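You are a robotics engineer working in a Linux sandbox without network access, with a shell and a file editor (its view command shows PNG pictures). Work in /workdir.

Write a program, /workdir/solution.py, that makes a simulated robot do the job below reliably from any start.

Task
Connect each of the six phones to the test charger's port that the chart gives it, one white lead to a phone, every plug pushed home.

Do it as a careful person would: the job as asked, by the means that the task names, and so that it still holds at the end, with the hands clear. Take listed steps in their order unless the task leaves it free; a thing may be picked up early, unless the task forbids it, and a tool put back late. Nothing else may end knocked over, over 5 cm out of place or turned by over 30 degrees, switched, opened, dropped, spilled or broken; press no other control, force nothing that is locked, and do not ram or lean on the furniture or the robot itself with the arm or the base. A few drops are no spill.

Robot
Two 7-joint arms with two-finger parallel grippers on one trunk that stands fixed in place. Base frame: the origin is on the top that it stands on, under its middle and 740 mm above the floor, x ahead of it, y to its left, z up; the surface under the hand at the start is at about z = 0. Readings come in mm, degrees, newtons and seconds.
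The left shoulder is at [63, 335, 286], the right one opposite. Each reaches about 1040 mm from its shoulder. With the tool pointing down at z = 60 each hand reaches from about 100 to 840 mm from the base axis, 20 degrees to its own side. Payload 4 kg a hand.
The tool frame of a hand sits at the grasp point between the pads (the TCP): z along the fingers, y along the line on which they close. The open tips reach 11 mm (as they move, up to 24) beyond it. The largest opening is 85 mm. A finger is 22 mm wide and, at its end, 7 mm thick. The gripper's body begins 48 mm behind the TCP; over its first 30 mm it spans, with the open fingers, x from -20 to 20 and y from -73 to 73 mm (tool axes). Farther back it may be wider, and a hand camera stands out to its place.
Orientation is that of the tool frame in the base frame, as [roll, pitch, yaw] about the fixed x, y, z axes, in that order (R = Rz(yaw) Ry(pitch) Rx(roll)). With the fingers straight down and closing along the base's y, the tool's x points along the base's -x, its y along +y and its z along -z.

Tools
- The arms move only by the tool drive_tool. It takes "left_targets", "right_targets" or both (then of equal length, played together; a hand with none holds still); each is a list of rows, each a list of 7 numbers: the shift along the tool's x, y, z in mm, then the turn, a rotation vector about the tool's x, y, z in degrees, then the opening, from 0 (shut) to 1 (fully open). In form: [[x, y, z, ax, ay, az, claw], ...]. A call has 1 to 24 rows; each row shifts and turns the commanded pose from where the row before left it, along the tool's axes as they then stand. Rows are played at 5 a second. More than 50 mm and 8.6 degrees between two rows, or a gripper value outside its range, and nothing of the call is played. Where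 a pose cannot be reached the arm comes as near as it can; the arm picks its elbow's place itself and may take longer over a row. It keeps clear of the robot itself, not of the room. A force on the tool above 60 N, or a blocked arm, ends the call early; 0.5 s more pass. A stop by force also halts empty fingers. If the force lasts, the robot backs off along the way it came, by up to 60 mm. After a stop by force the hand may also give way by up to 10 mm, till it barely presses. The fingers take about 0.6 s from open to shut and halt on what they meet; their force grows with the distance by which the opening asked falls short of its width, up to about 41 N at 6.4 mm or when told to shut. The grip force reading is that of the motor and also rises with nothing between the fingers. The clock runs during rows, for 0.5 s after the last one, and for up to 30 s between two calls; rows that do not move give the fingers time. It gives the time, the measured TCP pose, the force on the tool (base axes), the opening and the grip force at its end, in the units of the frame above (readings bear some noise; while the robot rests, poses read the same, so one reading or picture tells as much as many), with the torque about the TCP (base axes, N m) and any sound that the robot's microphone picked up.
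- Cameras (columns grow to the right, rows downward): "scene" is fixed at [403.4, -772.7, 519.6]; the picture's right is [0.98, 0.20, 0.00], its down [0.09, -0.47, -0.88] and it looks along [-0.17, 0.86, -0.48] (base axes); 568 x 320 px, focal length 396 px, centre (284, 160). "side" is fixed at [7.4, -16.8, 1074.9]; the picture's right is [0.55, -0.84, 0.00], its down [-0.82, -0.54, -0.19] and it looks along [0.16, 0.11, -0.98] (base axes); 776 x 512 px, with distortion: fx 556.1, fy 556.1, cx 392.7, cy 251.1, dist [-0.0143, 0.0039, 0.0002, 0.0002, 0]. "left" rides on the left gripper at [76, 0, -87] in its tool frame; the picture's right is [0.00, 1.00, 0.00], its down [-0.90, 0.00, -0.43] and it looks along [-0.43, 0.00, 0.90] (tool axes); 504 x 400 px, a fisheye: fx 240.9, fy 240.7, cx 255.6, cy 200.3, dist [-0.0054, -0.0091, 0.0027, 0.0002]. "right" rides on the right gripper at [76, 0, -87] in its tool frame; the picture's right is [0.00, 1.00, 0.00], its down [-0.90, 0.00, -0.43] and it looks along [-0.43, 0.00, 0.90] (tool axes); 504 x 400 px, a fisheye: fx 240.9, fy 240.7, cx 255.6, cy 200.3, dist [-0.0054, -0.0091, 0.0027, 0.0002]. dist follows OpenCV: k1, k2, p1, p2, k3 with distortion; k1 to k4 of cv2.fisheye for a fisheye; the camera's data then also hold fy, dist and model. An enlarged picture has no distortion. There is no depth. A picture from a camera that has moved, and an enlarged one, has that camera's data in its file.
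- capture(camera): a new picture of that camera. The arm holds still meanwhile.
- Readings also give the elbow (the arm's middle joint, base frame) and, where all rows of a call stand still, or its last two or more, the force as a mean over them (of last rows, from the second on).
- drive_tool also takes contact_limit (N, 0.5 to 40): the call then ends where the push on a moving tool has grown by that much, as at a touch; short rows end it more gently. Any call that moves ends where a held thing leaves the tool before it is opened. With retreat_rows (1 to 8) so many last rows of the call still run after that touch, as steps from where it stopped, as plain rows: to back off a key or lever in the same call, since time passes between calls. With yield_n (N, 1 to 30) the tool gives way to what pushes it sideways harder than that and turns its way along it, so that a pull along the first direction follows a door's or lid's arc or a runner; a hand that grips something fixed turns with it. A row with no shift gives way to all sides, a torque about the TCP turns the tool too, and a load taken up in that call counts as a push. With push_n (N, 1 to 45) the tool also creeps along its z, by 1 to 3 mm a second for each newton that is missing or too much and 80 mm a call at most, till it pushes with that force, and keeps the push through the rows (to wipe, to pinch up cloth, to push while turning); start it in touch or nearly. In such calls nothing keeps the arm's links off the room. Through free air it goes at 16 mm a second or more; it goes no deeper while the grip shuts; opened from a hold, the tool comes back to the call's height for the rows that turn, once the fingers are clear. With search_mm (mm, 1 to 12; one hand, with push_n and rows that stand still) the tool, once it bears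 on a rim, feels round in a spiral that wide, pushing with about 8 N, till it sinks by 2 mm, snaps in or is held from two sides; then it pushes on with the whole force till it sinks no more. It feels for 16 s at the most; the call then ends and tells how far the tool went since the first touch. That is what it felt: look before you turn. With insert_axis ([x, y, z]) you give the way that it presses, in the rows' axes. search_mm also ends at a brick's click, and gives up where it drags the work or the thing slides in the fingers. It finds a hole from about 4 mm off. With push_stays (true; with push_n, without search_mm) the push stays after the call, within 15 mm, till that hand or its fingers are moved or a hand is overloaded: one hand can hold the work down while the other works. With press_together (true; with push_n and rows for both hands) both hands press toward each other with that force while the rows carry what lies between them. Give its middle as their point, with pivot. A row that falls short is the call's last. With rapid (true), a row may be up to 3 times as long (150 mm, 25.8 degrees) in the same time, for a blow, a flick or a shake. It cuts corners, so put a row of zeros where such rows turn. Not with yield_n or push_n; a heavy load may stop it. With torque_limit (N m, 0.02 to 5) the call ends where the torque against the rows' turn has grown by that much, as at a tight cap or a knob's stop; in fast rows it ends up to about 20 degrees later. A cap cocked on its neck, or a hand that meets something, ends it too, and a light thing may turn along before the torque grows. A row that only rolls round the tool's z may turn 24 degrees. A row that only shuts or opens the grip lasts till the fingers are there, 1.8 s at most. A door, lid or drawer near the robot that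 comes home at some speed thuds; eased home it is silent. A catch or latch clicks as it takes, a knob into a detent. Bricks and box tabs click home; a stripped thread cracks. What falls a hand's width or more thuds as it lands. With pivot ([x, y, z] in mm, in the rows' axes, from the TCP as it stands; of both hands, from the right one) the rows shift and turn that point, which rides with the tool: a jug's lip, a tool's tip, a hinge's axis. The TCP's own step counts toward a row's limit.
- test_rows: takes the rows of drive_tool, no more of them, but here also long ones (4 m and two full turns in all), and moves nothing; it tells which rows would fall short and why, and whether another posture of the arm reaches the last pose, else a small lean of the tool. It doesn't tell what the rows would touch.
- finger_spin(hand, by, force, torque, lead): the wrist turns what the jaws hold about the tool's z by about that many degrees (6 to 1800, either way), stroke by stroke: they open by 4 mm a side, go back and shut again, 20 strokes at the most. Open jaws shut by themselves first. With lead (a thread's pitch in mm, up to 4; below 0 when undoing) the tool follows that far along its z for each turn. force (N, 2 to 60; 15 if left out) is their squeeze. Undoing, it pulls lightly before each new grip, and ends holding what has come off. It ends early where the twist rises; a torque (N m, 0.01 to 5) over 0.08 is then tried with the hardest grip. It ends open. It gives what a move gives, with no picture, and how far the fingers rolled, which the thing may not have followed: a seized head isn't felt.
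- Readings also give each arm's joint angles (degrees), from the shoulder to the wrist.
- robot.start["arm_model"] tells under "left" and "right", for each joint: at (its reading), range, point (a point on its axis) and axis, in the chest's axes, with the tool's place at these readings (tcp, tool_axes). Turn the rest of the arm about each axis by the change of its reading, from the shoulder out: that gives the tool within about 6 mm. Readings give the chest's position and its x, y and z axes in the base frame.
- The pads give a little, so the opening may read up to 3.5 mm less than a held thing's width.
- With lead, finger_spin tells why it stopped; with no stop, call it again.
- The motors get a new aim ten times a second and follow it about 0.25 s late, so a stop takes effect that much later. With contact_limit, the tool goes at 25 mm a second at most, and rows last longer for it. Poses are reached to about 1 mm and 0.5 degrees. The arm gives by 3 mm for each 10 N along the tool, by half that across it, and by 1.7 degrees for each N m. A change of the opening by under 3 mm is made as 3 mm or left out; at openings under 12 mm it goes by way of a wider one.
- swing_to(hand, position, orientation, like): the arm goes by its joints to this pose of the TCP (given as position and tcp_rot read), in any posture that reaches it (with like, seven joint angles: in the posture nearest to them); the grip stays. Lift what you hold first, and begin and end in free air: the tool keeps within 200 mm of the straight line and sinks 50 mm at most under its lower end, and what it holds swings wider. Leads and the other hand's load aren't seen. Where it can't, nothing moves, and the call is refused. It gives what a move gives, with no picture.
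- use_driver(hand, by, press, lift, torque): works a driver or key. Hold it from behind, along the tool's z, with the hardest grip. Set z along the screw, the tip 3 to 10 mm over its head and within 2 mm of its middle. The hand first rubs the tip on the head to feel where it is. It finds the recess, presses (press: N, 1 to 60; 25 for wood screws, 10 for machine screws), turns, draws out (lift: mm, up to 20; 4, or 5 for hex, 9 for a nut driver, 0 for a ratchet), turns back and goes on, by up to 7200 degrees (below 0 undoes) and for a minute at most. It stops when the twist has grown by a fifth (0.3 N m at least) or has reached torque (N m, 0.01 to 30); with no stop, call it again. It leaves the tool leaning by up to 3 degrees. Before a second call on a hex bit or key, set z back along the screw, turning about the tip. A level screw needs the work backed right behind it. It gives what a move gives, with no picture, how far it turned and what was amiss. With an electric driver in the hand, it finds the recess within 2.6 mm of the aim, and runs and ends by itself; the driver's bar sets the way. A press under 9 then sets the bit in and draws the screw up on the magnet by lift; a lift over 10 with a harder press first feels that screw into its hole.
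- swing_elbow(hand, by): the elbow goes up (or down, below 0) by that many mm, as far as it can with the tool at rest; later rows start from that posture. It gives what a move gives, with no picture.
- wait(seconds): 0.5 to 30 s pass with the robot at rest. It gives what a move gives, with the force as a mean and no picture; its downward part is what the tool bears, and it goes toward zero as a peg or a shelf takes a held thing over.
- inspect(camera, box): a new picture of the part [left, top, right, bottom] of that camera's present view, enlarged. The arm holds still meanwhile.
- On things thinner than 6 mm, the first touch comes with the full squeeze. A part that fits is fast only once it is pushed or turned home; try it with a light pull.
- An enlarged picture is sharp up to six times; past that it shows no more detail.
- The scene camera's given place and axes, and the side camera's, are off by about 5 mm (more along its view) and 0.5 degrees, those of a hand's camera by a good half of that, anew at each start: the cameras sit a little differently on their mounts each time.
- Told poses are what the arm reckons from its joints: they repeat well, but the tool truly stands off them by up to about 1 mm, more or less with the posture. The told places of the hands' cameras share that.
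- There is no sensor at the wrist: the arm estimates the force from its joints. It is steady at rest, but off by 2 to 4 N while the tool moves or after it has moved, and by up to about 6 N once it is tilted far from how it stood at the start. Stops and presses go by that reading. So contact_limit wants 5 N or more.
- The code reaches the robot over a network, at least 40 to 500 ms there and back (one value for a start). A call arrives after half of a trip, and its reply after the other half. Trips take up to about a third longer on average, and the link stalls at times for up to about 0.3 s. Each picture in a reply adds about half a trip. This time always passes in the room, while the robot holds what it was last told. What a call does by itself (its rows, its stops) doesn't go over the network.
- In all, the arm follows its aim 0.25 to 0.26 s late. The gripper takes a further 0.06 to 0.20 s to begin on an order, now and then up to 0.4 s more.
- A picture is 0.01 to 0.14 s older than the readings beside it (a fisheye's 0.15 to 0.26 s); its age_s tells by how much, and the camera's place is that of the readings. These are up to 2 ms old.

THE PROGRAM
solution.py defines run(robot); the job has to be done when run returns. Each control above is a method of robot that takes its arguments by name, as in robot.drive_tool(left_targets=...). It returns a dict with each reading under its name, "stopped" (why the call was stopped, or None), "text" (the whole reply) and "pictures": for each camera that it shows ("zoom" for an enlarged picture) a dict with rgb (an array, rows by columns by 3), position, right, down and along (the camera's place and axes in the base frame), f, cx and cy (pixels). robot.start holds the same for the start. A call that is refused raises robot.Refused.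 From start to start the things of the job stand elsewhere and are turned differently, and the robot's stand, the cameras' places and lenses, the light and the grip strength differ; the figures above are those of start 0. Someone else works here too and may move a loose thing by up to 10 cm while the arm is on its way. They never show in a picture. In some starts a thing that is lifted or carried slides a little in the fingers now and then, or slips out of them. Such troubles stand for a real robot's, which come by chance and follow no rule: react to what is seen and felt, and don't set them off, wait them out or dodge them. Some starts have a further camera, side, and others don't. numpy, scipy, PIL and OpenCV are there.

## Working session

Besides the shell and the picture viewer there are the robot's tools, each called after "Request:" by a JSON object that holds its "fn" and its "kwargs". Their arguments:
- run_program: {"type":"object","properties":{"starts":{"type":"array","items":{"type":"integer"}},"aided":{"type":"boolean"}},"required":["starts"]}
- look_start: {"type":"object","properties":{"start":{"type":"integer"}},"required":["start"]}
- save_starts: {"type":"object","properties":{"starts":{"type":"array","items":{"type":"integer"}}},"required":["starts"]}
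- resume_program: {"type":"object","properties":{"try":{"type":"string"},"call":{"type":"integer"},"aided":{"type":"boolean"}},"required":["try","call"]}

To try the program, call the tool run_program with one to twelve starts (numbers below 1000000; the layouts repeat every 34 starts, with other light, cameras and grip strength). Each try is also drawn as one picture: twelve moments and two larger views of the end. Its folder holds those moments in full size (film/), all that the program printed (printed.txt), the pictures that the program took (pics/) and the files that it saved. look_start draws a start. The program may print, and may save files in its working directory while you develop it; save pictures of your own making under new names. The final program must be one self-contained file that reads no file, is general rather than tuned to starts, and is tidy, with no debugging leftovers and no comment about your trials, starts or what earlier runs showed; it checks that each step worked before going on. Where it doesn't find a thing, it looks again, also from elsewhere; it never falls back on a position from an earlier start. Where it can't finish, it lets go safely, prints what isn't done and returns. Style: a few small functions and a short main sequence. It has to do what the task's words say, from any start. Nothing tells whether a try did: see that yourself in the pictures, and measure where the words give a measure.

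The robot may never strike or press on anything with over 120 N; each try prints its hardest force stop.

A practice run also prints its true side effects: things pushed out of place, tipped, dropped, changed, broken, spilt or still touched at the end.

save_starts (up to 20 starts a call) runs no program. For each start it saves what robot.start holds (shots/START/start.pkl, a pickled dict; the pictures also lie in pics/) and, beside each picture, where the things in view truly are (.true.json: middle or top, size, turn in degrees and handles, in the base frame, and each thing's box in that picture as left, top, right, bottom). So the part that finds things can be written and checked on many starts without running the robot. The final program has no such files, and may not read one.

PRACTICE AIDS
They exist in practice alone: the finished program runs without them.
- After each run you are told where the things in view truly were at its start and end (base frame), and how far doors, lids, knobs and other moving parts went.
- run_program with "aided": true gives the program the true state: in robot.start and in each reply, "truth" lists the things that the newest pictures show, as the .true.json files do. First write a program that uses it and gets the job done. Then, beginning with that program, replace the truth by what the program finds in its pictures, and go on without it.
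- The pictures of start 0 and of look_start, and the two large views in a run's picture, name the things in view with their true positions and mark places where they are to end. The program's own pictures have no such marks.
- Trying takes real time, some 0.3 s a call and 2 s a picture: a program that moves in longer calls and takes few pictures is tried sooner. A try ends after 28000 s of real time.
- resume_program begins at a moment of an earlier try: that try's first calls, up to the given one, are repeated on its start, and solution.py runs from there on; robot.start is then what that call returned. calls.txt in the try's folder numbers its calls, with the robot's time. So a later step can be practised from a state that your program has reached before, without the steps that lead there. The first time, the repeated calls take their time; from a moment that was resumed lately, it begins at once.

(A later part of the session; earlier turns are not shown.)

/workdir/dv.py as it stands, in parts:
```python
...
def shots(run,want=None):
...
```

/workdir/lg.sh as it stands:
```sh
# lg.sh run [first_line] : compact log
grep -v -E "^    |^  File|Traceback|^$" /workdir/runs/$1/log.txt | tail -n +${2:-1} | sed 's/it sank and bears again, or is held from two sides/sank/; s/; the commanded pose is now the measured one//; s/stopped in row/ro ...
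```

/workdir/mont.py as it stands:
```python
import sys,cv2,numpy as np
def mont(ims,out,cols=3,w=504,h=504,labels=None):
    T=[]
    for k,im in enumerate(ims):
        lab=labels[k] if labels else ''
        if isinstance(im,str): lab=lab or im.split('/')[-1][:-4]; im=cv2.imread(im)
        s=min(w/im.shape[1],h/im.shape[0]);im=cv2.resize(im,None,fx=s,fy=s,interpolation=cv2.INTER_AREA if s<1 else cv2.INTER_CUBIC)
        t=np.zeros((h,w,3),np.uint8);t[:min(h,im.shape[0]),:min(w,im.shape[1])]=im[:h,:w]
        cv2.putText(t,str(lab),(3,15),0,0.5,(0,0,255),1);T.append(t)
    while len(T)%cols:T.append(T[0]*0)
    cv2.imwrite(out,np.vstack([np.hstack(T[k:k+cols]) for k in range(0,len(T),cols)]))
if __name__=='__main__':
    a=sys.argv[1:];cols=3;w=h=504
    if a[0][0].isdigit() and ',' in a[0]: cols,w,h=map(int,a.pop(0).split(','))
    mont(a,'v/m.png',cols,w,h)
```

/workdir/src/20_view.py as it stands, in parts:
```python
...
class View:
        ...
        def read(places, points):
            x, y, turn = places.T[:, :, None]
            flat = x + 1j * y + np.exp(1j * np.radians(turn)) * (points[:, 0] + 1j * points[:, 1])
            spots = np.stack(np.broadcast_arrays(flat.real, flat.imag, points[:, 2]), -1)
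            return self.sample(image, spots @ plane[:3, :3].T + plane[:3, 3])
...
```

Request:
{"fn": "run_program", "kwargs": {"starts": [1,2,3,7,9,11,12,13,14,15,16,17], "aided": true}}

```text
start 1: the program ran to its end; ended at 1038 s after 504 calls; force stops 0; side effects: none; picture: runs/020_start1/film.png
truly, at the start (base frame, mm): white charging lead middle [167.0, 331.0, 2.0]; charging lead plug middle [169.0, 221.0, 4.0], turned 12.0 degrees; charging lead plug middle [210.0, 229.0, 4.0], turned 12.0 degrees; white charging lead middle [255.0, 413.0, 2.0]; charging lead plug middle [278.0, 306.0, 4.0], turned 23.0 degrees; charging lead plug middle [317.0, 322.0, 4.0], turned 23.0 degrees; white charging lead middle [420.0, 435.0, 2.0]; charging lead plug middle [384.0, 332.0, 4.0], turned -8.0 degrees; charging lead plug middle [426.0, 326.0, 4.0], turned -8.0 degrees; white charging lead middle [193.0, -71.0, 4.0]; charging lead plug middle [155.0, 35.0, 4.0], turned 1.0 degrees; charging lead plug middle [197.0, 36.0, 4.0], turned 1.0 degrees; white charging lead middle [223.0, -151.0, 2.0]; charging lead plug middle [157.0, -62.0, 4.0], turned 26.0 degrees; charging lead plug middle [195.0, -44.0, 4.0], turned 26.0 degrees; white charging lead middle [385.0, -246.0, 2.0]
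truly, at the end (base frame, mm): white charging lead middle [432.0, 145.0, 143.0]; charging lead plug middle [370.0, 129.0, 51.0], turned -99.0 degrees; charging lead plug middle [470.0, 55.0, 159.0], turned 87.0 degrees; white charging lead middle [424.0, 35.0, 117.0]; charging lead plug middle [344.0, 3.0, 52.0], turned -102.0 degrees; charging lead plug middle [467.0, -25.0, 159.0], turned 87.0 degrees; white charging lead middle [436.0, 3.0, 123.0]; charging lead plug middle [467.0, -105.0, 159.0], turned 89.0 degrees; charging lead plug middle [353.0, 46.0, 51.0], turned 80.0 degrees; white charging lead middle [401.0, 273.0, 107.0]; charging lead plug middle [467.0, 295.0, 159.0], turned -92.0 degrees; charging lead plug middle [378.0, 171.0, 51.0], turned 80.0 degrees; white charging lead middle [399.0, 163.0, 111.0]; charging lead plug middle [466.0, 135.0, 159.0], turned -92.0 degrees; charging lead plug middle [361.0, 87.0, 51.0], turned 80.0 degrees; white charging lead middle [432.0, 271.0, 117.0]
Port 4: the plug did not go home
Port 3: the plug did not go home

start 2: the program ran to its end; ended at 1529 s after 691 calls; force stops 0; side effects: cr lead0 a is still touched; picture: runs/020_start2/film.png
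truly, at the start (base frame, mm): white charging lead middle [63.0, 153.0, 2.0]; charging lead plug middle [89.0, 46.0, 4.0], turned 25.0 degrees; charging lead plug middle [127.0, 64.0, 4.0], turned 25.0 degrees; white charging lead middle [266.0, 251.0, 2.0]; charging lead plug middle [223.0, 147.0, 4.0], turned -12.0 degrees; charging lead plug middle [264.0, 143.0, 4.0], turned -9.0 degrees; white charging lead middle [331.0, 276.0, 2.0]; charging lead plug middle [309.0, 171.0, 4.0], turned 1.0 degrees; charging lead plug middle [350.0, 167.0, 4.0], turned 5.0 degrees; white charging lead middle [167.0, -179.0, 3.0]; charging lead plug middle [92.0, -98.0, 4.0], turned 32.0 degrees; charging lead plug middle [128.0, -75.0, 4.0], turned 31.0 degrees; white charging lead middle [213.0, -222.0, 3.0]; charging lead plug middle [188.0, -115.0, 4.0], turned 3.0 degrees; charging lead plug middle [230.0, -113.0, 4.0], turned 3.0 degrees; white charging lead middle [418.0, -300.0, 2.0]
truly, at the end (base frame, mm): white charging lead middle [279.0, -270.0, 322.0]; charging lead plug middle [300.0, -281.0, 448.0], turned 50.0 degrees; charging lead plug middle [279.0, -250.0, 153.0], turned -49.0 degrees; white charging lead middle [424.0, 32.0, 140.0]; charging lead plug middle [354.0, -4.0, 51.0], turned -89.0 degrees; charging lead plug middle [467.0, -45.0, 159.0], turned 88.0 degrees; white charging lead middle [425.0, -55.0, 158.0]; charging lead plug middle [467.0, 35.0, 159.0], turned 93.0 degrees; charging lead plug middle [355.0, -46.0, 51.0], turned -89.0 degrees; white charging lead middle [400.0, -68.0, 144.0]; charging lead plug middle [467.0, -125.0, 159.0], turned -92.0 degrees; charging lead plug middle [356.0, -130.0, 51.0], turned 91.0 degrees;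 white charging lead middle [407.0, 139.0, 95.0]; charging lead plug middle [466.0, 115.0, 159.0], turned -92.0 degrees; charging lead plug middle [353.0, 80.0, 51.0], turned 90.0 degrees; white charging lead middle [369.0, 157.0, 69.0]
Port 2: the hanging plug was not caught
Port 5: the plug did not go home
Port 5: the plug did not go home
Port 5: the plug did not go home
Port 5: the phones, the chart and the charger were not all found
Port 5: the plug is no longer there
Port 5: the hanging plug was not caught
Port 5: the hanging plug was not caught
Port 5: the hanging plug was not caught
Port 5: the right arm has no way to [ 420. -335.  420.]
Port 5: the hanging plug was not caught
Port 5: the hanging plug was not caught

start 3: the program ran to its end; ended at 686 s after 325 calls; force stops 0; side effects: none; picture: runs/020_start3/film.png
truly, at the start (base frame, mm): white charging lead middle [101.0, 597.0, 2.0]; charging lead plug middle [131.0, 491.0, 4.0], turned 27.0 degrees; charging lead plug middle [169.0, 510.0, 4.0], turned 27.0 degrees; white charging lead middle [246.0, 672.0, 2.0]; charging lead plug middle [189.0, 578.0, 4.0], turned -21.0 degrees; charging lead plug middle [228.0, 563.0, 4.0], turned -21.0 degrees; white charging lead middle [344.0, 715.0, 2.0]; charging lead plug middle [386.0, 613.0, 4.0], turned 33.0 degrees; charging lead plug middle [421.0, 636.0, 4.0], turned 33.0 degrees; white charging lead middle [76.0, 140.0, 2.0]; charging lead plug middle [126.0, 239.0, 4.0], turned -38.0 degrees; charging lead plug middle [159.0, 213.0, 4.0], turned -38.0 degrees; white charging lead middle [251.0, 88.0, 2.0]; charging lead plug middle [268.0, 197.0, 4.0], turned -20.0 degrees; charging lead plug middle [307.0, 183.0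, 4.0], turned -20.0 degrees; white charging lead middle [393.0, 84.0, 2.0]
truly, at the end (base frame, mm): white charging lead middle [101.0, 597.0, 2.0]; charging lead plug middle [131.0, 491.0, 4.0], turned 27.0 degrees; charging lead plug middle [169.0, 510.0, 4.0], turned 27.0 degrees; white charging lead middle [246.0, 672.0, 2.0]; charging lead plug middle [189.0, 578.0, 4.0], turned -21.0 degrees; charging lead plug middle [228.0, 563.0, 4.0], turned -21.0 degrees; white charging lead middle [344.0, 715.0, 2.0]; charging lead plug middle [386.0, 613.0, 4.0], turned 33.0 degrees; charging lead plug middle [421.0, 636.0, 4.0], turned 33.0 degrees; white charging lead middle [76.0, 140.0, 2.0]; charging lead plug middle [126.0, 239.0, 4.0], turned -38.0 degrees; charging lead plug middle [159.0, 213.0, 4.0], turned -38.0 degrees; white charging lead middle [410.0, 568.0, 124.0]; charging lead plug middle [467.0, 515.0, 159.0], turned -92.0 degrees; charging lead plug middle [351.0, 503.0, 52.0], turned 101.0 degrees; white charging lead middle [386.0, 570.0, 119.0]
Port 4: the right arm has no way to [136. 250.  84.]
Port 4: the right arm has no way to [135. 250.  84.]
Port 4: the right arm has no way to [135. 250.  84.]
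Port 4: the right arm has no way to [135. 250.  84.]
Port 4: the right arm has no way to [136. 250.  84.]
Port 4: the right arm has no way to [135. 250.  84.]
Port 4: the right arm has no way to [136. 250.  84.]
Port 4: the right arm has no way to [136. 250.  84.]
Port 4: the right arm has no way to [136. 251.  84.]
Port 4: the right arm has no way to [135. 250.  84.]
Port 4: the right arm has no way to [136. 250.  84.]
Port 4: the right arm has no way to [135. 250.  84.]
Port 4: the right arm has no way to [135. 250.  84.]

start 7: the program ran to its end; ended at 1953 s after 798 calls; force stops 0; side effects: none; picture: runs/020_start7/film.png
truly, at the start (base frame, mm): white charging lead middle [184.0, 178.0, 2.0]; charging lead plug middle [116.0, 91.0, 4.0], turned -27.0 degrees; charging lead plug middle [154.0, 72.0, 4.0], turned -27.0 degrees; white charging lead middle [285.0, 164.0, 4.0]; charging lead plug middle [226.0, 69.0, 4.0], turned 11.0 degrees; charging lead plug middle [267.0, 77.0, 4.0], turned 11.0 degrees; white charging lead middle [337.0, 237.0, 2.0]; charging lead plug middle [253.0, 165.0, 4.0], turned -38.0 degrees; charging lead plug middle [286.0, 139.0, 4.0], turned -39.0 degrees; white charging lead middle [224.0, -227.0, 2.0]; charging lead plug middle [191.0, -122.0, 4.0], turned 7.0 degrees; charging lead plug middle [233.0, -117.0, 4.0], turned 7.0 degrees; white charging lead middle [319.0, -232.0, 2.0]; charging lead plug middle [283.0, -128.0, 4.0], turned 8.0 degrees; charging lead plug middle [324.0, -122.0, 4.0], turned 8.0 degrees; white charging lead middle [405.0, -316.0, 2.0]
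truly, at the end (base frame, mm): white charging lead middle [432.0, -59.0, 138.0]; charging lead plug middle [395.0, -118.0, 51.0], turned -87.0 degrees; charging lead plug middle [467.0, -125.0, 159.0], turned 88.0 degrees; white charging lead middle [199.0, 44.0, 8.0]; charging lead plug middle [223.0, -30.0, 7.0], turned 116.0 degrees; charging lead plug middle [264.0, 23.0, 7.0], turned 147.0 degrees; white charging lead middle [436.0, 40.0, 145.0]; charging lead plug middle [386.0, 8.0, 51.0], turned -87.0 degrees; charging lead plug middle [467.0, -45.0, 159.0], turned 87.0 degrees; white charging lead middle [395.0, 161.0, 115.0]; charging lead plug middle [467.0, 195.0, 159.0], turned -90.0 degrees; charging lead plug middle [383.0, 50.0, 51.0], turned 96.0 degrees; white charging lead middle [420.0, 163.0, 123.0]; charging lead plug middle [467.0, 115.0, 159.0], turned -93.0 degrees; charging lead plug middle [380.0, 91.0, 51.0], turned 96.0 degrees; white charging lead middle [397.0, 35.0, 101.0]
Port 3: the hanging plug was not caught
Port 3: the hanging plug was not caught
Port 3: the hanging plug was not caught
Port 3: the phones, the chart and the charger were not all found
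Port 3: the plug did not go home
Port 5: the hanging plug was not caught
Port 5: the hanging plug was not caught
Port 5: the hanging plug was not caught
Port 5: the phones, the chart and the charger were not all found
Port 5: the fingers did not get the plug
Port 5: the hanging plug was not caught
Port 5: the hanging plug was not caught
Port 5: the hanging plug was not caught
Port 5: the phones, the chart and the charger were not all found
Port 5: the fingers did not get the plug
Port 5: the fingers did not get the plug

start 9: the program ran to its end; ended at 1575 s after 671 calls; force stops 1, the hardest at 68 N; side effects: cr lead3 a is still touched; picture: runs/020_start9/film.png
truly, at the start (base frame, mm): white charging lead middle [272.0, 160.0, 2.0]; charging lead plug middle [213.0, 81.0, 4.0], turned -25.0 degrees; charging lead plug middle [251.0, 63.0, 4.0], turned -25.0 degrees; white charging lead middle [257.0, 337.0, 2.0]; charging lead plug middle [267.0, 228.0, 4.0], turned 16.0 degrees; charging lead plug middle [307.0, 240.0, 4.0], turned 16.0 degrees; white charging lead middle [363.0, 278.0, 2.0]; charging lead plug middle [354.0, 168.0, 4.0], turned 7.0 degrees; charging lead plug middle [396.0, 173.0, 4.0], turned 7.0 degrees; white charging lead middle [132.0, -237.0, 4.0]; charging lead plug middle [80.0, -136.0, 4.0], turned 16.0 degrees; charging lead plug middle [124.0, -130.0, 4.0], turned 18.0 degrees; white charging lead middle [150.0, -183.0, 3.0]; charging lead plug middle [169.0, -75.0, 4.0], turned -23.0 degrees; charging lead plug middle [209.0, -89.0, 4.0], turned -17.0 degrees; white charging lead middle [399.0, -331.0, 2.0]
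truly, at the end (base frame, mm): white charging lead middle [411.0, 33.0, 111.0]; charging lead plug middle [340.0, 7.0, 51.0], turned -68.0 degrees; charging lead plug middle [467.0, -44.0, 159.0], turned 87.0 degrees; white charging lead middle [403.0, 53.0, 111.0]; charging lead plug middle [355.0, -33.0, 51.0], turned -69.0 degrees; charging lead plug middle [467.0, 35.0, 159.0], turned 87.0 degrees; white charging lead middle [169.0, 59.0, 5.0]; charging lead plug middle [258.0, 116.0, 9.0], turned -70.0 degrees; charging lead plug middle [262.0, 57.0, 4.0], turned -52.0 degrees; white charging lead middle [252.0, -168.0, 318.0]; charging lead plug middle [247.0, -205.0, 442.0], turned -132.0 degrees; charging lead plug middle [267.0, -163.0, 134.0], turned 102.0 degrees; white charging lead middle [362.0, 119.0, 90.0]; charging lead plug middle [467.0, 116.0, 159.0], turned -90.0 degrees; charging lead plug middle [258.0, 196.0, 7.0], turned -155.0 degrees; white charging lead middle [200.0, 66.0, 12.0]
Port 1: the hanging plug was not caught
Port 3: the hanging plug was not caught
Port 3: the left hand did not get the plug
Port 3: the plug did not go home
Port 3: the plug did not go home
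Port 3: the plug did not go home
Port 3: the plug did not go home
Port 3: the plug did not go home
Port 6: stopped in row 2 (right hand): the held thing left the tool; the commanded pose is now the measured one
Port 6: stopped in row 4 (right hand): the held thing left the tool; the commanded pose is now the measured one
Port 6: stopped in row 4 (right hand): the arm was blocked (hand on the other arm); the commanded pose is now the measured one
Port 6: stopped in row 4 (right hand): the arm was blocked (hand on the other arm); the commanded pose is now the measured one
Port 6: stopped in row 4 (right hand): the force on the tool passed its limit at 68 N (the readings are from after the stop) (hand on the other arm); the commanded pose is now the measured one
Port 6: the left hand did not get the plug
Port 6: the hanging plug was not caught
Port 6: the hanging plug was not caught
Port 6: the hanging plug was not caught
Port 6: the hanging plug was not caught
Port 6: the hanging plug was not caught

start 11: the program ran to its end; ended at 1736 s after 566 calls; force stops 0; side effects: cr lead4 is still touched; picture: runs/020_start11/film.png
truly, at the start (base frame, mm): white charging lead middle [123.0, 542.0, 2.0]; charging lead plug middle [118.0, 432.0, 4.0], turned 8.0 degrees; charging lead plug middle [159.0, 439.0, 4.0], turned 8.0 degrees; white charging lead middle [221.0, 515.0, 2.0]; charging lead plug middle [201.0, 407.0, 4.0], turned 0.0 degrees; charging lead plug middle [243.0, 407.0, 4.0], turned 0.0 degrees; white charging lead middle [427.0, 613.0, 2.0]; charging lead plug middle [372.0, 518.0, 4.0], turned -19.0 degrees; charging lead plug middle [411.0, 504.0, 4.0], turned -19.0 degrees; white charging lead middle [284.0, -54.0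, 3.0]; charging lead plug middle [261.0, 47.0, 4.0], turned 0.0 degrees; charging lead plug middle [303.0, 46.0, 4.0], turned 0.0 degrees; white charging lead middle [222.0, 29.0, 2.0]; charging lead plug middle [190.0, 135.0, 4.0], turned 6.0 degrees; charging lead plug middle [232.0, 139.0, 4.0], turned 6.0 degrees; white charging lead middle [389.0, -44.0, 2.0]
truly, at the end (base frame, mm): white charging lead middle [123.0, 542.0, 2.0]; charging lead plug middle [118.0, 432.0, 4.0], turned 8.0 degrees; charging lead plug middle [159.0, 439.0, 4.0], turned 8.0 degrees; white charging lead middle [426.0, 334.0, 112.0]; charging lead plug middle [355.0, 331.0, 51.0], turned -89.0 degrees; charging lead plug middle [466.0, 255.0, 159.0], turned 89.0 degrees; white charging lead middle [427.0, 613.0, 2.0]; charging lead plug middle [372.0, 518.0, 4.0], turned -19.0 degrees; charging lead plug middle [411.0, 504.0, 4.0], turned -19.0 degrees; white charging lead middle [423.0, 469.0, 104.0]; charging lead plug middle [466.0, 416.0, 159.0], turned -93.0 degrees; charging lead plug middle [357.0, 417.0, 52.0], turned 89.0 degrees; white charging lead middle [407.0, 477.0, 102.0]; charging lead plug middle [356.0, 373.0, 51.0], turned 89.0 degrees; white charging lead middle [416.0, 354.0, 94.0]; charging lead plug middle [467.0, 335.0, 160.0], turned -92.0 degrees
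Port 1: the left hand did not get the plug
Port 1: the left hand did not get the plug
Port 1: the left hand did not get the plug
Port 1: the left hand did not get the plug
Port 1: the left hand did not get the plug
Port 6: the plug is no longer there
Port 6: the plug is no longer there
Port 6: the plug is no longer there
Port 6: the plug is no longer there
Port 6: the plug is no longer there
Port 6: the plug is no longer there
Port 6: the plug is no longer there
Port 6: the plug is no longer there
Port 6: the plug is no longer there
Port 6: the plug is no longer there
Port 6: the plug is no longer there
Port 6: the plug is no longer there
Port 6: the plug is no longer there

start 12: the program ran to its end; ended at 1978 s after 769 calls; force stops 0; side effects: none; picture: runs/020_start12/film.png
truly, at the start (base frame, mm): white charging lead middle [295.0, 197.0, 2.0]; charging lead plug middle [230.0, 109.0, 4.0], turned -25.0 degrees; charging lead plug middle [267.0, 90.0, 4.0], turned -25.0 degrees; white charging lead middle [297.0, 330.0, 3.0]; charging lead plug middle [265.0, 223.0, 4.0], turned -4.0 degrees; charging lead plug middle [310.0, 221.0, 4.0], turned -7.0 degrees; white charging lead middle [434.0, 319.0, 2.0]; charging lead plug middle [385.0, 220.0, 4.0], turned -15.0 degrees; charging lead plug middle [426.0, 210.0, 4.0], turned -15.0 degrees; white charging lead middle [263.0, -186.0, 3.0]; charging lead plug middle [220.0, -85.0, 4.0], turned 12.0 degrees; charging lead plug middle [261.0, -76.0, 4.0], turned 12.0 degrees; white charging lead middle [253.0, -329.0, 2.0]; charging lead plug middle [285.0, -223.0, 4.0], turned -28.0 degrees; charging lead plug middle [322.0, -243.0, 4.0], turned -28.0 degrees; white charging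 lead middle [354.0, -339.0, 2.0]
truly, at the end (base frame, mm): white charging lead middle [411.0, -50.0, 108.0]; charging lead plug middle [467.0, -45.0, 159.0], turned 92.0 degrees; charging lead plug middle [364.0, 31.0, 51.0], turned -78.0 degrees; white charging lead middle [409.0, 69.0, 119.0]; charging lead plug middle [373.0, -11.0, 51.0], turned -77.0 degrees; charging lead plug middle [467.0, 35.0, 159.0], turned 90.0 degrees; white charging lead middle [434.0, 319.0, 2.0]; charging lead plug middle [385.0, 220.0, 4.0], turned -15.0 degrees; charging lead plug middle [426.0, 210.0, 4.0], turned -15.0 degrees; white charging lead middle [416.0, 169.0, 121.0]; charging lead plug middle [467.0, 113.0, 160.0], turned -92.0 degrees; charging lead plug middle [345.0, 113.0, 51.0], turned 103.0 degrees; white charging lead middle [403.0, 174.0, 101.0]; charging lead plug middle [467.0, 195.0, 159.0], turned -91.0 degrees; charging lead plug middle [354.0, 73.0, 51.0], turned 103.0 degrees; white charging lead middle [275.0, -7.0, 11.0]
Port 4: the left hand did not get the plug
Port 4: the left hand did not get the plug
Port 4: the left hand did not get the plug
Port 4: the phones, the chart and the charger were not all found
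Port 3: the plug did not go home
Port 3: the socket was not seen
Port 3: the socket was not seen
Port 3: the phones, the chart and the charger were not all found
Port 3: the hanging plug was not caught
Port 6: the hanging plug was not caught
Port 6: the hanging plug was not caught
Port 6: the hanging plug was not caught
Port 6: the phones, the chart and the charger were not all found
Port 6: the hanging plug was not caught
Port 6: the hanging plug was not caught
Port 6: the hanging plug was not caught
Port 6: the plug is no longer there
Port 6: the plug is no longer there
Port 6: the plug is no longer there
Port 6: the plug is no longer there

start 13: the program ran to its end; ended at 1527 s after 632 calls; force stops 0; side effects: none; picture: runs/020_start13/film.png
truly, at the start (base frame, mm): white charging lead middle [222.0, 432.0, 2.0]; charging lead plug middle [187.0, 327.0, 4.0], turned -7.0 degrees; charging lead plug middle [229.0, 322.0, 4.0], turned -7.0 degrees; white charging lead middle [360.0, 512.0, 3.0]; charging lead plug middle [287.0, 429.0, 4.0], turned -30.0 degrees; charging lead plug middle [323.0, 409.0, 4.0], turned -29.0 degrees; white charging lead middle [419.0, 540.0, 3.0]; charging lead plug middle [381.0, 438.0, 4.0], turned -11.0 degrees; charging lead plug middle [414.0, 430.0, 4.0], turned -12.0 degrees; white charging lead middle [140.0, -121.0, 2.0]; charging lead plug middle [188.0, -22.0, 4.0], turned -37.0 degrees; charging lead plug middle [222.0, -47.0, 4.0], turned -37.0 degrees; white charging lead middle [265.0, -7.0, 3.0]; charging lead plug middle [201.0, 84.0, 4.0], turned 24.0 degrees; charging lead plug middle [240.0, 100.0, 4.0], turned 24.0 degrees; white charging lead middle [308.0, -107.0, 2.0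]
truly, at the end (base frame, mm): white charging lead middle [398.0, 241.0, 107.0]; charging lead plug middle [389.0, 159.0, 51.0], turned -83.0 degrees; charging lead plug middle [467.0, 235.0, 159.0], turned 89.0 degrees; white charging lead middle [483.0, 348.0, 94.0]; charging lead plug middle [499.0, 311.0, 22.0], turned -40.0 degrees; charging lead plug middle [495.0, 346.0, 12.0], turned -4.0 degrees; white charging lead middle [440.0, 15.0, 129.0]; charging lead plug middle [467.0, 75.0, 159.0], turned 91.0 degrees; charging lead plug middle [399.0, 75.0, 51.0], turned -85.0 degrees; white charging lead middle [394.0, 355.0, 112.0]; charging lead plug middle [467.0, 395.0, 160.0], turned -88.0 degrees; charging lead plug middle [380.0, 242.0, 51.0], turned 97.0 degrees; white charging lead middle [417.0, 358.0, 120.0]; charging lead plug middle [467.0, 316.0, 159.0], turned -93.0 degrees; charging lead plug middle [375.0, 284.0, 51.0], turned 97.0 degrees; white charging lead middle [428.0, 232.0, 133.0]
Port 2: the hanging plug was not caught
Port 6: the plug did not go home
Port 6: the plug did not go home
Port 6: stopped (right hand): the held thing left the tool; the commanded pose is now the measured one
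Port 5: no lead was found within reach
Port 5: no lead was found within reach
Port 5: no lead was found within reach
Port 5: no lead was found within reach
Port 5: no lead was found within reach
Port 5: no lead was found within reach
Port 5: no lead was found within reach
Port 5: no lead was found within reach
Port 5: no lead was found within reach
Port 5: no lead was found within reach
Port 5: no lead was found within reach
Port 5: no lead was found within reach
Port 5: no lead was found within reach

start 14: the program ran to its end; ended at 36 s after 13 calls; force stops 0; side effects: none; picture: runs/020_start14/film.png
truly, at the start (base frame, mm): white charging lead middle [207.0, 226.0, 4.0]; charging lead plug middle [135.0, 144.0, 4.0], turned -28.0 degrees; charging lead plug middle [172.0, 124.0, 4.0], turned -28.0 degrees; white charging lead middle [220.0, 322.0, 2.0]; charging lead plug middle [180.0, 219.0, 4.0], turned -10.0 degrees; charging lead plug middle [222.0, 212.0, 4.0], turned -10.0 degrees; white charging lead middle [322.0, 361.0, 2.0]; charging lead plug middle [354.0, 256.0, 4.0], turned 27.0 degrees; charging lead plug middle [391.0, 275.0, 4.0], turned 27.0 degrees; white charging lead middle [231.0, -184.0, 3.0]; charging lead plug middle [175.0, -91.0, 4.0], turned 13.0 degrees; charging lead plug middle [214.0, -74.0, 4.0], turned 19.0 degrees; white charging lead middle [255.0, -195.0, 4.0]; charging lead plug middle [261.0, -85.0, 4.0], turned -13.0 degrees; charging lead plug middle [301.0, -95.0, 4.0], turned -15.0 degrees; white charging lead middle [327.0, -243.0, 2.0]
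truly, at the end (base frame, mm): white charging lead middle [207.0, 226.0, 4.0]; charging lead plug middle [135.0, 144.0, 4.0], turned -28.0 degrees; charging lead plug middle [172.0, 124.0, 4.0], turned -28.0 degrees; white charging lead middle [220.0, 322.0, 2.0]; charging lead plug middle [180.0, 219.0, 4.0], turned -10.0 degrees; charging lead plug middle [222.0, 212.0, 4.0], turned -10.0 degrees; white charging lead middle [322.0, 361.0, 2.0]; charging lead plug middle [354.0, 256.0, 4.0], turned 27.0 degrees; charging lead plug middle [391.0, 275.0, 4.0], turned 27.0 degrees; white charging lead middle [231.0, -184.0, 3.0]; charging lead plug middle [175.0, -91.0, 4.0], turned 13.0 degrees; charging lead plug middle [214.0, -74.0, 4.0], turned 19.0 degrees; white charging lead middle [255.0, -195.0, 4.0]; charging lead plug middle [261.0, -85.0, 4.0], turned -13.0 degrees; charging lead plug middle [301.0, -95.0, 4.0], turned -15.0 degrees; white charging lead middle [327.0, -243.0, 2.0]

start 15: the program ran to its end; ended at 1566 s after 704 calls; force stops 0; side effects: cr lead4 b is still touched; cr lead4 is still touched; picture: runs/020_start15/film.png
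truly, at the start (base frame, mm): white charging lead middle [161.0, 222.0, 2.0]; charging lead plug middle [140.0, 114.0, 4.0], turned 0.0 degrees; charging lead plug middle [182.0, 114.0, 4.0], turned 0.0 degrees; white charging lead middle [242.0, 330.0, 2.0]; charging lead plug middle [228.0, 221.0, 4.0], turned 4.0 degrees; charging lead plug middle [270.0, 224.0, 4.0], turned 4.0 degrees; white charging lead middle [343.0, 339.0, 2.0]; charging lead plug middle [306.0, 235.0, 4.0], turned -9.0 degrees; charging lead plug middle [348.0, 229.0, 4.0], turned -9.0 degrees; white charging lead middle [144.0, -270.0, 3.0]; charging lead plug middle [116.0, -160.0, 4.0], turned 8.0 degrees; charging lead plug middle [159.0, -163.0, 4.0], turned 7.0 degrees; white charging lead middle [191.0, -286.0, 3.0]; charging lead plug middle [193.0, -180.0, 4.0], turned -11.0 degrees; charging lead plug middle [235.0, -181.0, 4.0], turned -13.0 degrees; white charging lead middle [376.0, -286.0, 2.0]
truly, at the end (base frame, mm): white charging lead middle [350.0, 69.0, 128.0]; charging lead plug middle [337.0, -13.0, 51.0], turned -83.0 degrees; charging lead plug middle [416.0, 35.0, 159.0], turned 88.0 degrees; white charging lead middle [360.0, 175.0, 102.0]; charging lead plug middle [327.0, 70.0, 51.0], turned -82.0 degrees; charging lead plug middle [417.0, 195.0, 159.0], turned 89.0 degrees; white charging lead middle [383.0, 49.0, 146.0]; charging lead plug middle [332.0, 29.0, 51.0], turned -82.0 degrees; charging lead plug middle [417.0, -45.0, 159.0], turned 89.0 degrees; white charging lead middle [249.0, -145.0, 3.0]; charging lead plug middle [141.0, -148.0, 4.0], turned -80.0 degrees; charging lead plug middle [146.0, -124.0, 4.0], turned -106.0 degrees; white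 charging lead middle [280.0, -143.0, 335.0]; charging lead plug middle [282.0, -154.0, 213.0], turned -111.0 degrees; charging lead plug middle [288.0, -136.0, 450.0], turned -28.0 degrees; white charging lead middle [379.0, 170.0, 114.0]
Port 6: the plug did not go home
Port 6: the plug did not go home
Port 6: the plug did not go home
Port 6: the hanging plug was not caught
Port 6: the hanging plug was not caught
Port 6: the hanging plug was not caught
Port 6: the hanging plug was not caught
Port 6: the hanging plug was not caught
Port 6: the hanging plug was not caught
Port 6: the hanging plug was not caught

start 16: the program ran to its end; ended at 35 s after 13 calls; force stops 0; side effects: none; picture: runs/020_start16/film.png
truly, at the start (base frame, mm): white charging lead middle [176.0, 221.0, 2.0]; charging lead plug middle [99.0, 143.0, 4.0], turned -33.0 degrees; charging lead plug middle [134.0, 120.0, 4.0], turned -33.0 degrees; white charging lead middle [292.0, 381.0, 2.0]; charging lead plug middle [269.0, 274.0, 4.0], turned -1.0 degrees; charging lead plug middle [311.0, 273.0, 4.0], turned -1.0 degrees; white charging lead middle [437.0, 367.0, 2.0]; charging lead plug middle [387.0, 275.0, 4.0], turned -29.0 degrees; charging lead plug middle [424.0, 254.0, 4.0], turned -28.0 degrees; white charging lead middle [147.0, -234.0, 2.0]; charging lead plug middle [120.0, -127.0, 4.0], turned 3.0 degrees; charging lead plug middle [162.0, -125.0, 4.0], turned 3.0 degrees; white charging lead middle [329.0, -170.0, 5.0]; charging lead plug middle [251.0, -94.0, 4.0], turned 36.0 degrees; charging lead plug middle [285.0, -70.0, 4.0], turned 36.0 degrees; white charging lead middle [329.0, -242.0, 2.0]
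truly, at the end (base frame, mm): white charging lead middle [176.0, 221.0, 2.0]; charging lead plug middle [99.0, 143.0, 4.0], turned -33.0 degrees; charging lead plug middle [134.0, 120.0, 4.0], turned -33.0 degrees; white charging lead middle [292.0, 381.0, 2.0]; charging lead plug middle [269.0, 274.0, 4.0], turned -1.0 degrees; charging lead plug middle [311.0, 273.0, 4.0], turned -1.0 degrees; white charging lead middle [437.0, 367.0, 2.0]; charging lead plug middle [387.0, 275.0, 4.0], turned -29.0 degrees; charging lead plug middle [424.0, 254.0, 4.0], turned -28.0 degrees; white charging lead middle [147.0, -234.0, 2.0]; charging lead plug middle [120.0, -127.0, 4.0], turned 3.0 degrees; charging lead plug middle [162.0, -125.0, 4.0], turned 3.0 degrees; white charging lead middle [329.0, -170.0, 5.0]; charging lead plug middle [251.0, -94.0, 4.0], turned 36.0 degrees; charging lead plug middle [285.0, -70.0, 4.0], turned 36.0 degrees; white charging lead middle [329.0, -242.0, 2.0]

start 17: the program ran to its end; ended at 33 s after 13 calls; force stops 0; side effects: none; picture: runs/020_start17/film.png
truly, at the start (base frame, mm): white charging lead middle [214.0, 265.0, 2.0]; charging lead plug middle [196.0, 159.0, 4.0], turned 4.0 degrees; charging lead plug middle [237.0, 156.0, 4.0], turned 0.0 degrees; white charging lead middle [206.0, 370.0, 3.0]; charging lead plug middle [224.0, 261.0, 4.0], turned 22.0 degrees; charging lead plug middle [265.0, 276.0, 4.0], turned 21.0 degrees; white charging lead middle [354.0, 312.0, 2.0]; charging lead plug middle [296.0, 219.0, 4.0], turned -21.0 degrees; charging lead plug middle [335.0, 204.0, 4.0], turned -21.0 degrees; white charging lead middle [96.0, -193.0, 3.0]; charging lead plug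 middle [139.0, -88.0, 4.0], turned -34.0 degrees; charging lead plug middle [175.0, -118.0, 4.0], turned -30.0 degrees; white charging lead middle [173.0, -113.0, 2.0]; charging lead plug middle [197.0, -8.0, 4.0], turned -26.0 degrees; charging lead plug middle [237.0, -21.0, 4.0], turned -23.0 degrees; white charging lead middle [353.0, -278.0, 2.0]
truly, at the end (base frame, mm): white charging lead middle [214.0, 265.0, 2.0]; charging lead plug middle [196.0, 159.0, 4.0], turned 4.0 degrees; charging lead plug middle [237.0, 156.0, 4.0], turned 0.0 degrees; white charging lead middle [206.0, 370.0, 3.0]; charging lead plug middle [224.0, 261.0, 4.0], turned 22.0 degrees; charging lead plug middle [265.0, 276.0, 4.0], turned 21.0 degrees; white charging lead middle [354.0, 312.0, 2.0]; charging lead plug middle [296.0, 219.0, 4.0], turned -21.0 degrees; charging lead plug middle [335.0, 204.0, 4.0], turned -21.0 degrees; white charging lead middle [96.0, -193.0, 3.0]; charging lead plug middle [139.0, -88.0, 4.0], turned -34.0 degrees; charging lead plug middle [175.0, -118.0, 4.0], turned -30.0 degrees; white charging lead middle [173.0, -113.0, 2.0]; charging lead plug middle [197.0, -8.0, 4.0], turned -26.0 degrees; charging lead plug middle [237.0, -21.0, 4.0], turned -23.0 degrees; white charging lead middle [353.0, -278.0, 2.0]
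```

```bash
cd /workdir; for s in 14 16 17; do bash lg.sh 020_start$s 1 200 | tail -n 7; done; bash lg.sh 020_start3 1 200 | grep -A8 -m1 "plugs right (\[12"; for s in 1 2 7 9 11 12 13 15; do echo "== $s"; grep -E "hanging at" runs/020_start$s/log.txt | head -n 16 | awk '{gsub(/[\[\]]/,""); printf "%s:(%.0f %.0f %.0f) %s %s; ", $1,$5,$6,$7,$8,$9}'; echo; done
```

```text
  5    21   REFUSED swing_to it found no way there; nothing moved [67.8 1.20 68.9 91.5 -5.6 88.4 -27.8] [10.4 -5.8 -12.9 121.2 -1.44 64.5 -22.6] [280.0 233.6 260.0]
  6    25   REFUSED swing_to it found no way there; nothing moved [16.1 11.5 18.7 89.9 -0.30 87.1 10.3] [-35.2 -10.0 -51.2 121.2 -8.5 65.4 -12.0] [280.0 233.6 260.0]
  7    28   REFUSED swing_to it found no way there; nothing moved [-19.4 -3.3 -19.8 105.0 -8.8 78.0 7.5] [-58.5 -19.3 -63.4 121.2 -18.4 68.8 3.3] [280.0 233.6 260.0]
  8    31   REFUSED swing_to it found no way there; nothing moved [-43.4 -13.7 -34.5 116.0 -4.4 62.2 15.2] [-66.8 -25.7 -64.2 121.2 -24.2 72.3 12.9] [280.0 233.6 260.0]
  9    36   REFUSED swing_to it found no way there; nothing moved [27.5 0.00 28.7 119.4 -9.0 64.8 7.5] [127.0 16.1 118.4 121.2 -15.3 67.4 -1.7] [280.0 233.6 260.0]
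Trouble: the left arm has no way to [280. 234. 260.]
  8    36 END real 31.18
  5    21   REFUSED swing_to it found no way there; nothing moved [67.7 0.90 68.9 91.6 -5.6 88.4 -27.8] [10.2 -6.0 -12.6 121.3 -1.44 64.5 -22.2] [280.0 235.6 260.0]
  6    24   REFUSED swing_to it found no way there; nothing moved [19.2 -5.0 13.0 106.8 -6.8 77.2 -18.8] [-35.1 -10.0 -50.6 121.3 -8.5 65.4 -11.5] [280.0 235.6 260.0]
  7    28   REFUSED swing_to it found no way there; nothing moved [-30.9 5.8 -18.4 112.2 -7.4 78.5 -11.4] [-58.6 -19.3 -63.0 121.3 -18.4 68.8 3.8] [280.0 235.6 260.0]
  8    30   REFUSED swing_to it found no way there; nothing moved [-46.3 -8.2 -38.2 115.7 -14.2 75.2 0.50] [-67.0 -25.8 -63.9 121.3 -24.2 72.3 13.3] [280.0 235.6 260.0]
  9    34   REFUSED swing_to it found no way there; nothing moved [27.6 -3.6 39.0 118.5 -14.3 71.5 4.8] [127.0 16.1 118.8 121.3 -15.3 67.4 -1.22] [280.0 235.6 260.0]
Trouble: the left arm has no way to [280. 236. 260.]
  8    34 END real 29.35
  5    20   REFUSED swing_to it found no way there; nothing moved [66.2 0.80 67.7 91.4 -5.6 88.7 -27.4] [10.0 -6.1 -12.3 121.4 -1.43 64.6 -21.7] [280.0 238.0 260.0]
  6    23   REFUSED swing_to it found no way there; nothing moved [15.8 -5.1 10.2 106.7 -7.0 77.2 -18.0] [-34.9 -10.1 -49.9 121.4 -8.5 65.4 -11.0] [280.0 238.0 260.0]
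  7    26   REFUSED swing_to it found no way there; nothing moved [-30.5 5.6 -17.3 112.2 -7.7 78.4 -10.1] [-58.7 -19.3 -62.6 121.4 -18.4 68.8 4.3] [280.0 238.0 260.0]
  8    28   REFUSED swing_to it found no way there; nothing moved [-46.5 -8.2 -37.9 115.6 -14.3 75.2 1.20] [-67.2 -25.8 -63.6 121.4 -24.1 72.3 13.8] [280.0 238.0 260.0]
  9    33   REFUSED swing_to it found no way there; nothing moved [32.4 4.1 35.3 119.4 -15.0 71.9 2.7] [121.3 19.3 117.4 121.4 -18.4 68.8 4.3] [280.0 238.0 260.0]
Trouble: the left arm has no way to [280. 238. 260.]
  8    33 END real 28.35
== 1
39:(2 15 -3) -72 0.62; 48:(-10 9 -4) 12 0.67; 114:(2 -2 1) 12 0.64; 181:(1 5 -1) 0 0.71; 273:(2 3 5) 0 0.74; 367:(3 1 4) 12 0.79; 456:(0 -12 11) 36 0.74; 465:(-4 -5 15) 12 0.76; 
== 2
41:(2 11 -2) 0 0.68; 106:(6 -2 -4) 36 0.69; 115:(6 -2 -4) 36 0.70; 124:(-4 27 -20) -72 0.55; 133:(4 -7 -3) 36 0.69; 142:(3 -8 -6) 0 0.70; 210:(2 10 2) -12 0.74; 282:(6 22 4) -24 0.66; 355:(3 12 -7) -12 0.79; 443:(5 6 3) -24 0.77; 564:(-29 -22 -8) -84 0.15; 573:(-28 -24 -7) -84 0.15; 582:(10 48 9) 84 0.22; 591:(-20 4 1) 12 0.13; 600:(-20 3 0) 24 0.14; 609:(-18 0 3) 24 0.14; 
== 7
41:(-0 10 -2) 0 0.70; 108:(-0 12 -4) -12 0.73; 173:(6 -3 -2) 24 0.71; 242:(-5 18 -3) 0 0.36; 251:(-4 15 -1) -12 0.38; 260:(-6 16 -1) 0 0.36; 269:(-3 16 -2) -12 0.39; 278:(-5 12 1) -24 0.36; 287:(-6 6 5) -12 0.38; 296:(-1 13 -1) -12 0.38; 305:(-3 15 -2) -12 0.39; 314:(-6 22 -8) -36 0.37; 362:(-1 13 -2) -12 0.74; 452:(-1 13 -2) -12 0.76; 524:(3 54 24) -84 0.28; 533:(-30 -29 -15) 84 0.18; 
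== 9
40:(9 47 16) -48 0.23; 49:(12 33 10) -24 0.39; 58:(12 32 10) -24 0.38; 67:(17 22 10) -24 0.50; 131:(8 -10 1) 48 0.67; 140:(-1 -15 -0) 0 0.62; 207:(2 3 4) 0 0.66; 272:(-4 14 3) -84 0.42; 281:(-8 4 9) 36 0.57; 290:(-8 3 9) 36 0.56; 299:(-8 2 8) 0 0.58; 506:(-4 18 8) 0 0.20; 515:(-4 20 19) -84 0.23; 524:(-3 22 -8) -24 0.15; 533:(-1 14 11) -72 0.31; 542:(-20 -7 3) 12 0.16; 
== 11
41:(-3 -5 -2) -12 0.64; 151:(-3 -8 -1) 12 0.71; 217:(-5 2 -2) -12 0.72; 306:(14 1 9) -12 0.74; 
== 12
41:(-1 13 -7) -12 0.68; 107:(1 4 -4) 12 0.72; 232:(-0 12 -0) 0 0.74; 305:(10 0 6) -12 0.70; 387:(6 24 2) -36 0.68; 396:(6 23 2) -36 0.68; 405:(6 22 2) -36 0.68; 414:(6 21 3) -36 0.68; 423:(6 25 -0) -12 0.54; 498:(-18 -39 6) -84 0.14; 507:(-2 24 18) -24 0.17; 516:(-4 33 0) 72 0.22; 525:(17 9 14) 60 0.18; 534:(10 39 14) 84 0.24; 543:(-7 39 20) 12 0.25; 552:(-7 36 22) 12 0.25; 
== 13
40:(-3 -4 2) 12 0.70; 105:(-11 8 -0) -84 0.72; 114:(-12 8 -1) -84 0.72; 123:(-12 10 -1) -84 0.72; 132:(1 -1 -1) 0 0.69; 201:(-1 -0 6) 12 0.76; 277:(-1 3 1) 0 0.77; 368:(15 -2 5) 24 0.79; 449:(1 15 8) 24 0.77; 
== 15
40:(0 4 2) 0 0.65; 112:(1 1 7) 12 0.66; 180:(0 5 6) 0 0.72; 247:(1 6 5) -12 0.73; 342:(1 4 4) -24 0.75; 447:(14 4 16) 36 0.22; 456:(-1 21 20) 48 0.23; 465:(-4 21 26) -72 0.32; 474:(-7 30 7) 72 0.19; 483:(-9 10 22) -72 0.42; 492:(-8 30 8) 72 0.19; 501:(-10 41 0) 0 0.18; 510:(-8 30 7) 84 0.19; 519:(-5 20 26) 60 0.34; 566:(25 42 14) 84 0.19; 575:(9 -0 11) -60 0.26; 
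```

```bash
cd /workdir && cat > a4.py <<'E'
exec(open('dv.py').read())
ims=[];labs=[]
for a in sys.argv[2:]:
    s,ns=a.split(':');run=sys.argv[1]+'_start'+s;ns=list(map(int,ns.split(',')))
    for v in shots(run,ns): ims.append(v.file);labs.append(f'{s}:{v.r["n"]} Lyaw {np.degrees(np.arctan2(*v.T["left"][1::-1,0])):.0f}')
mont(ims,'v/m.png',6,330,330,labs)
E
python3 a4.py 020 13:105,114,123,132 12:387,396,405,498 7:242,524 9:40,49,272,506 15:447,456 2:564 11:306
```

```text
(no output)
```

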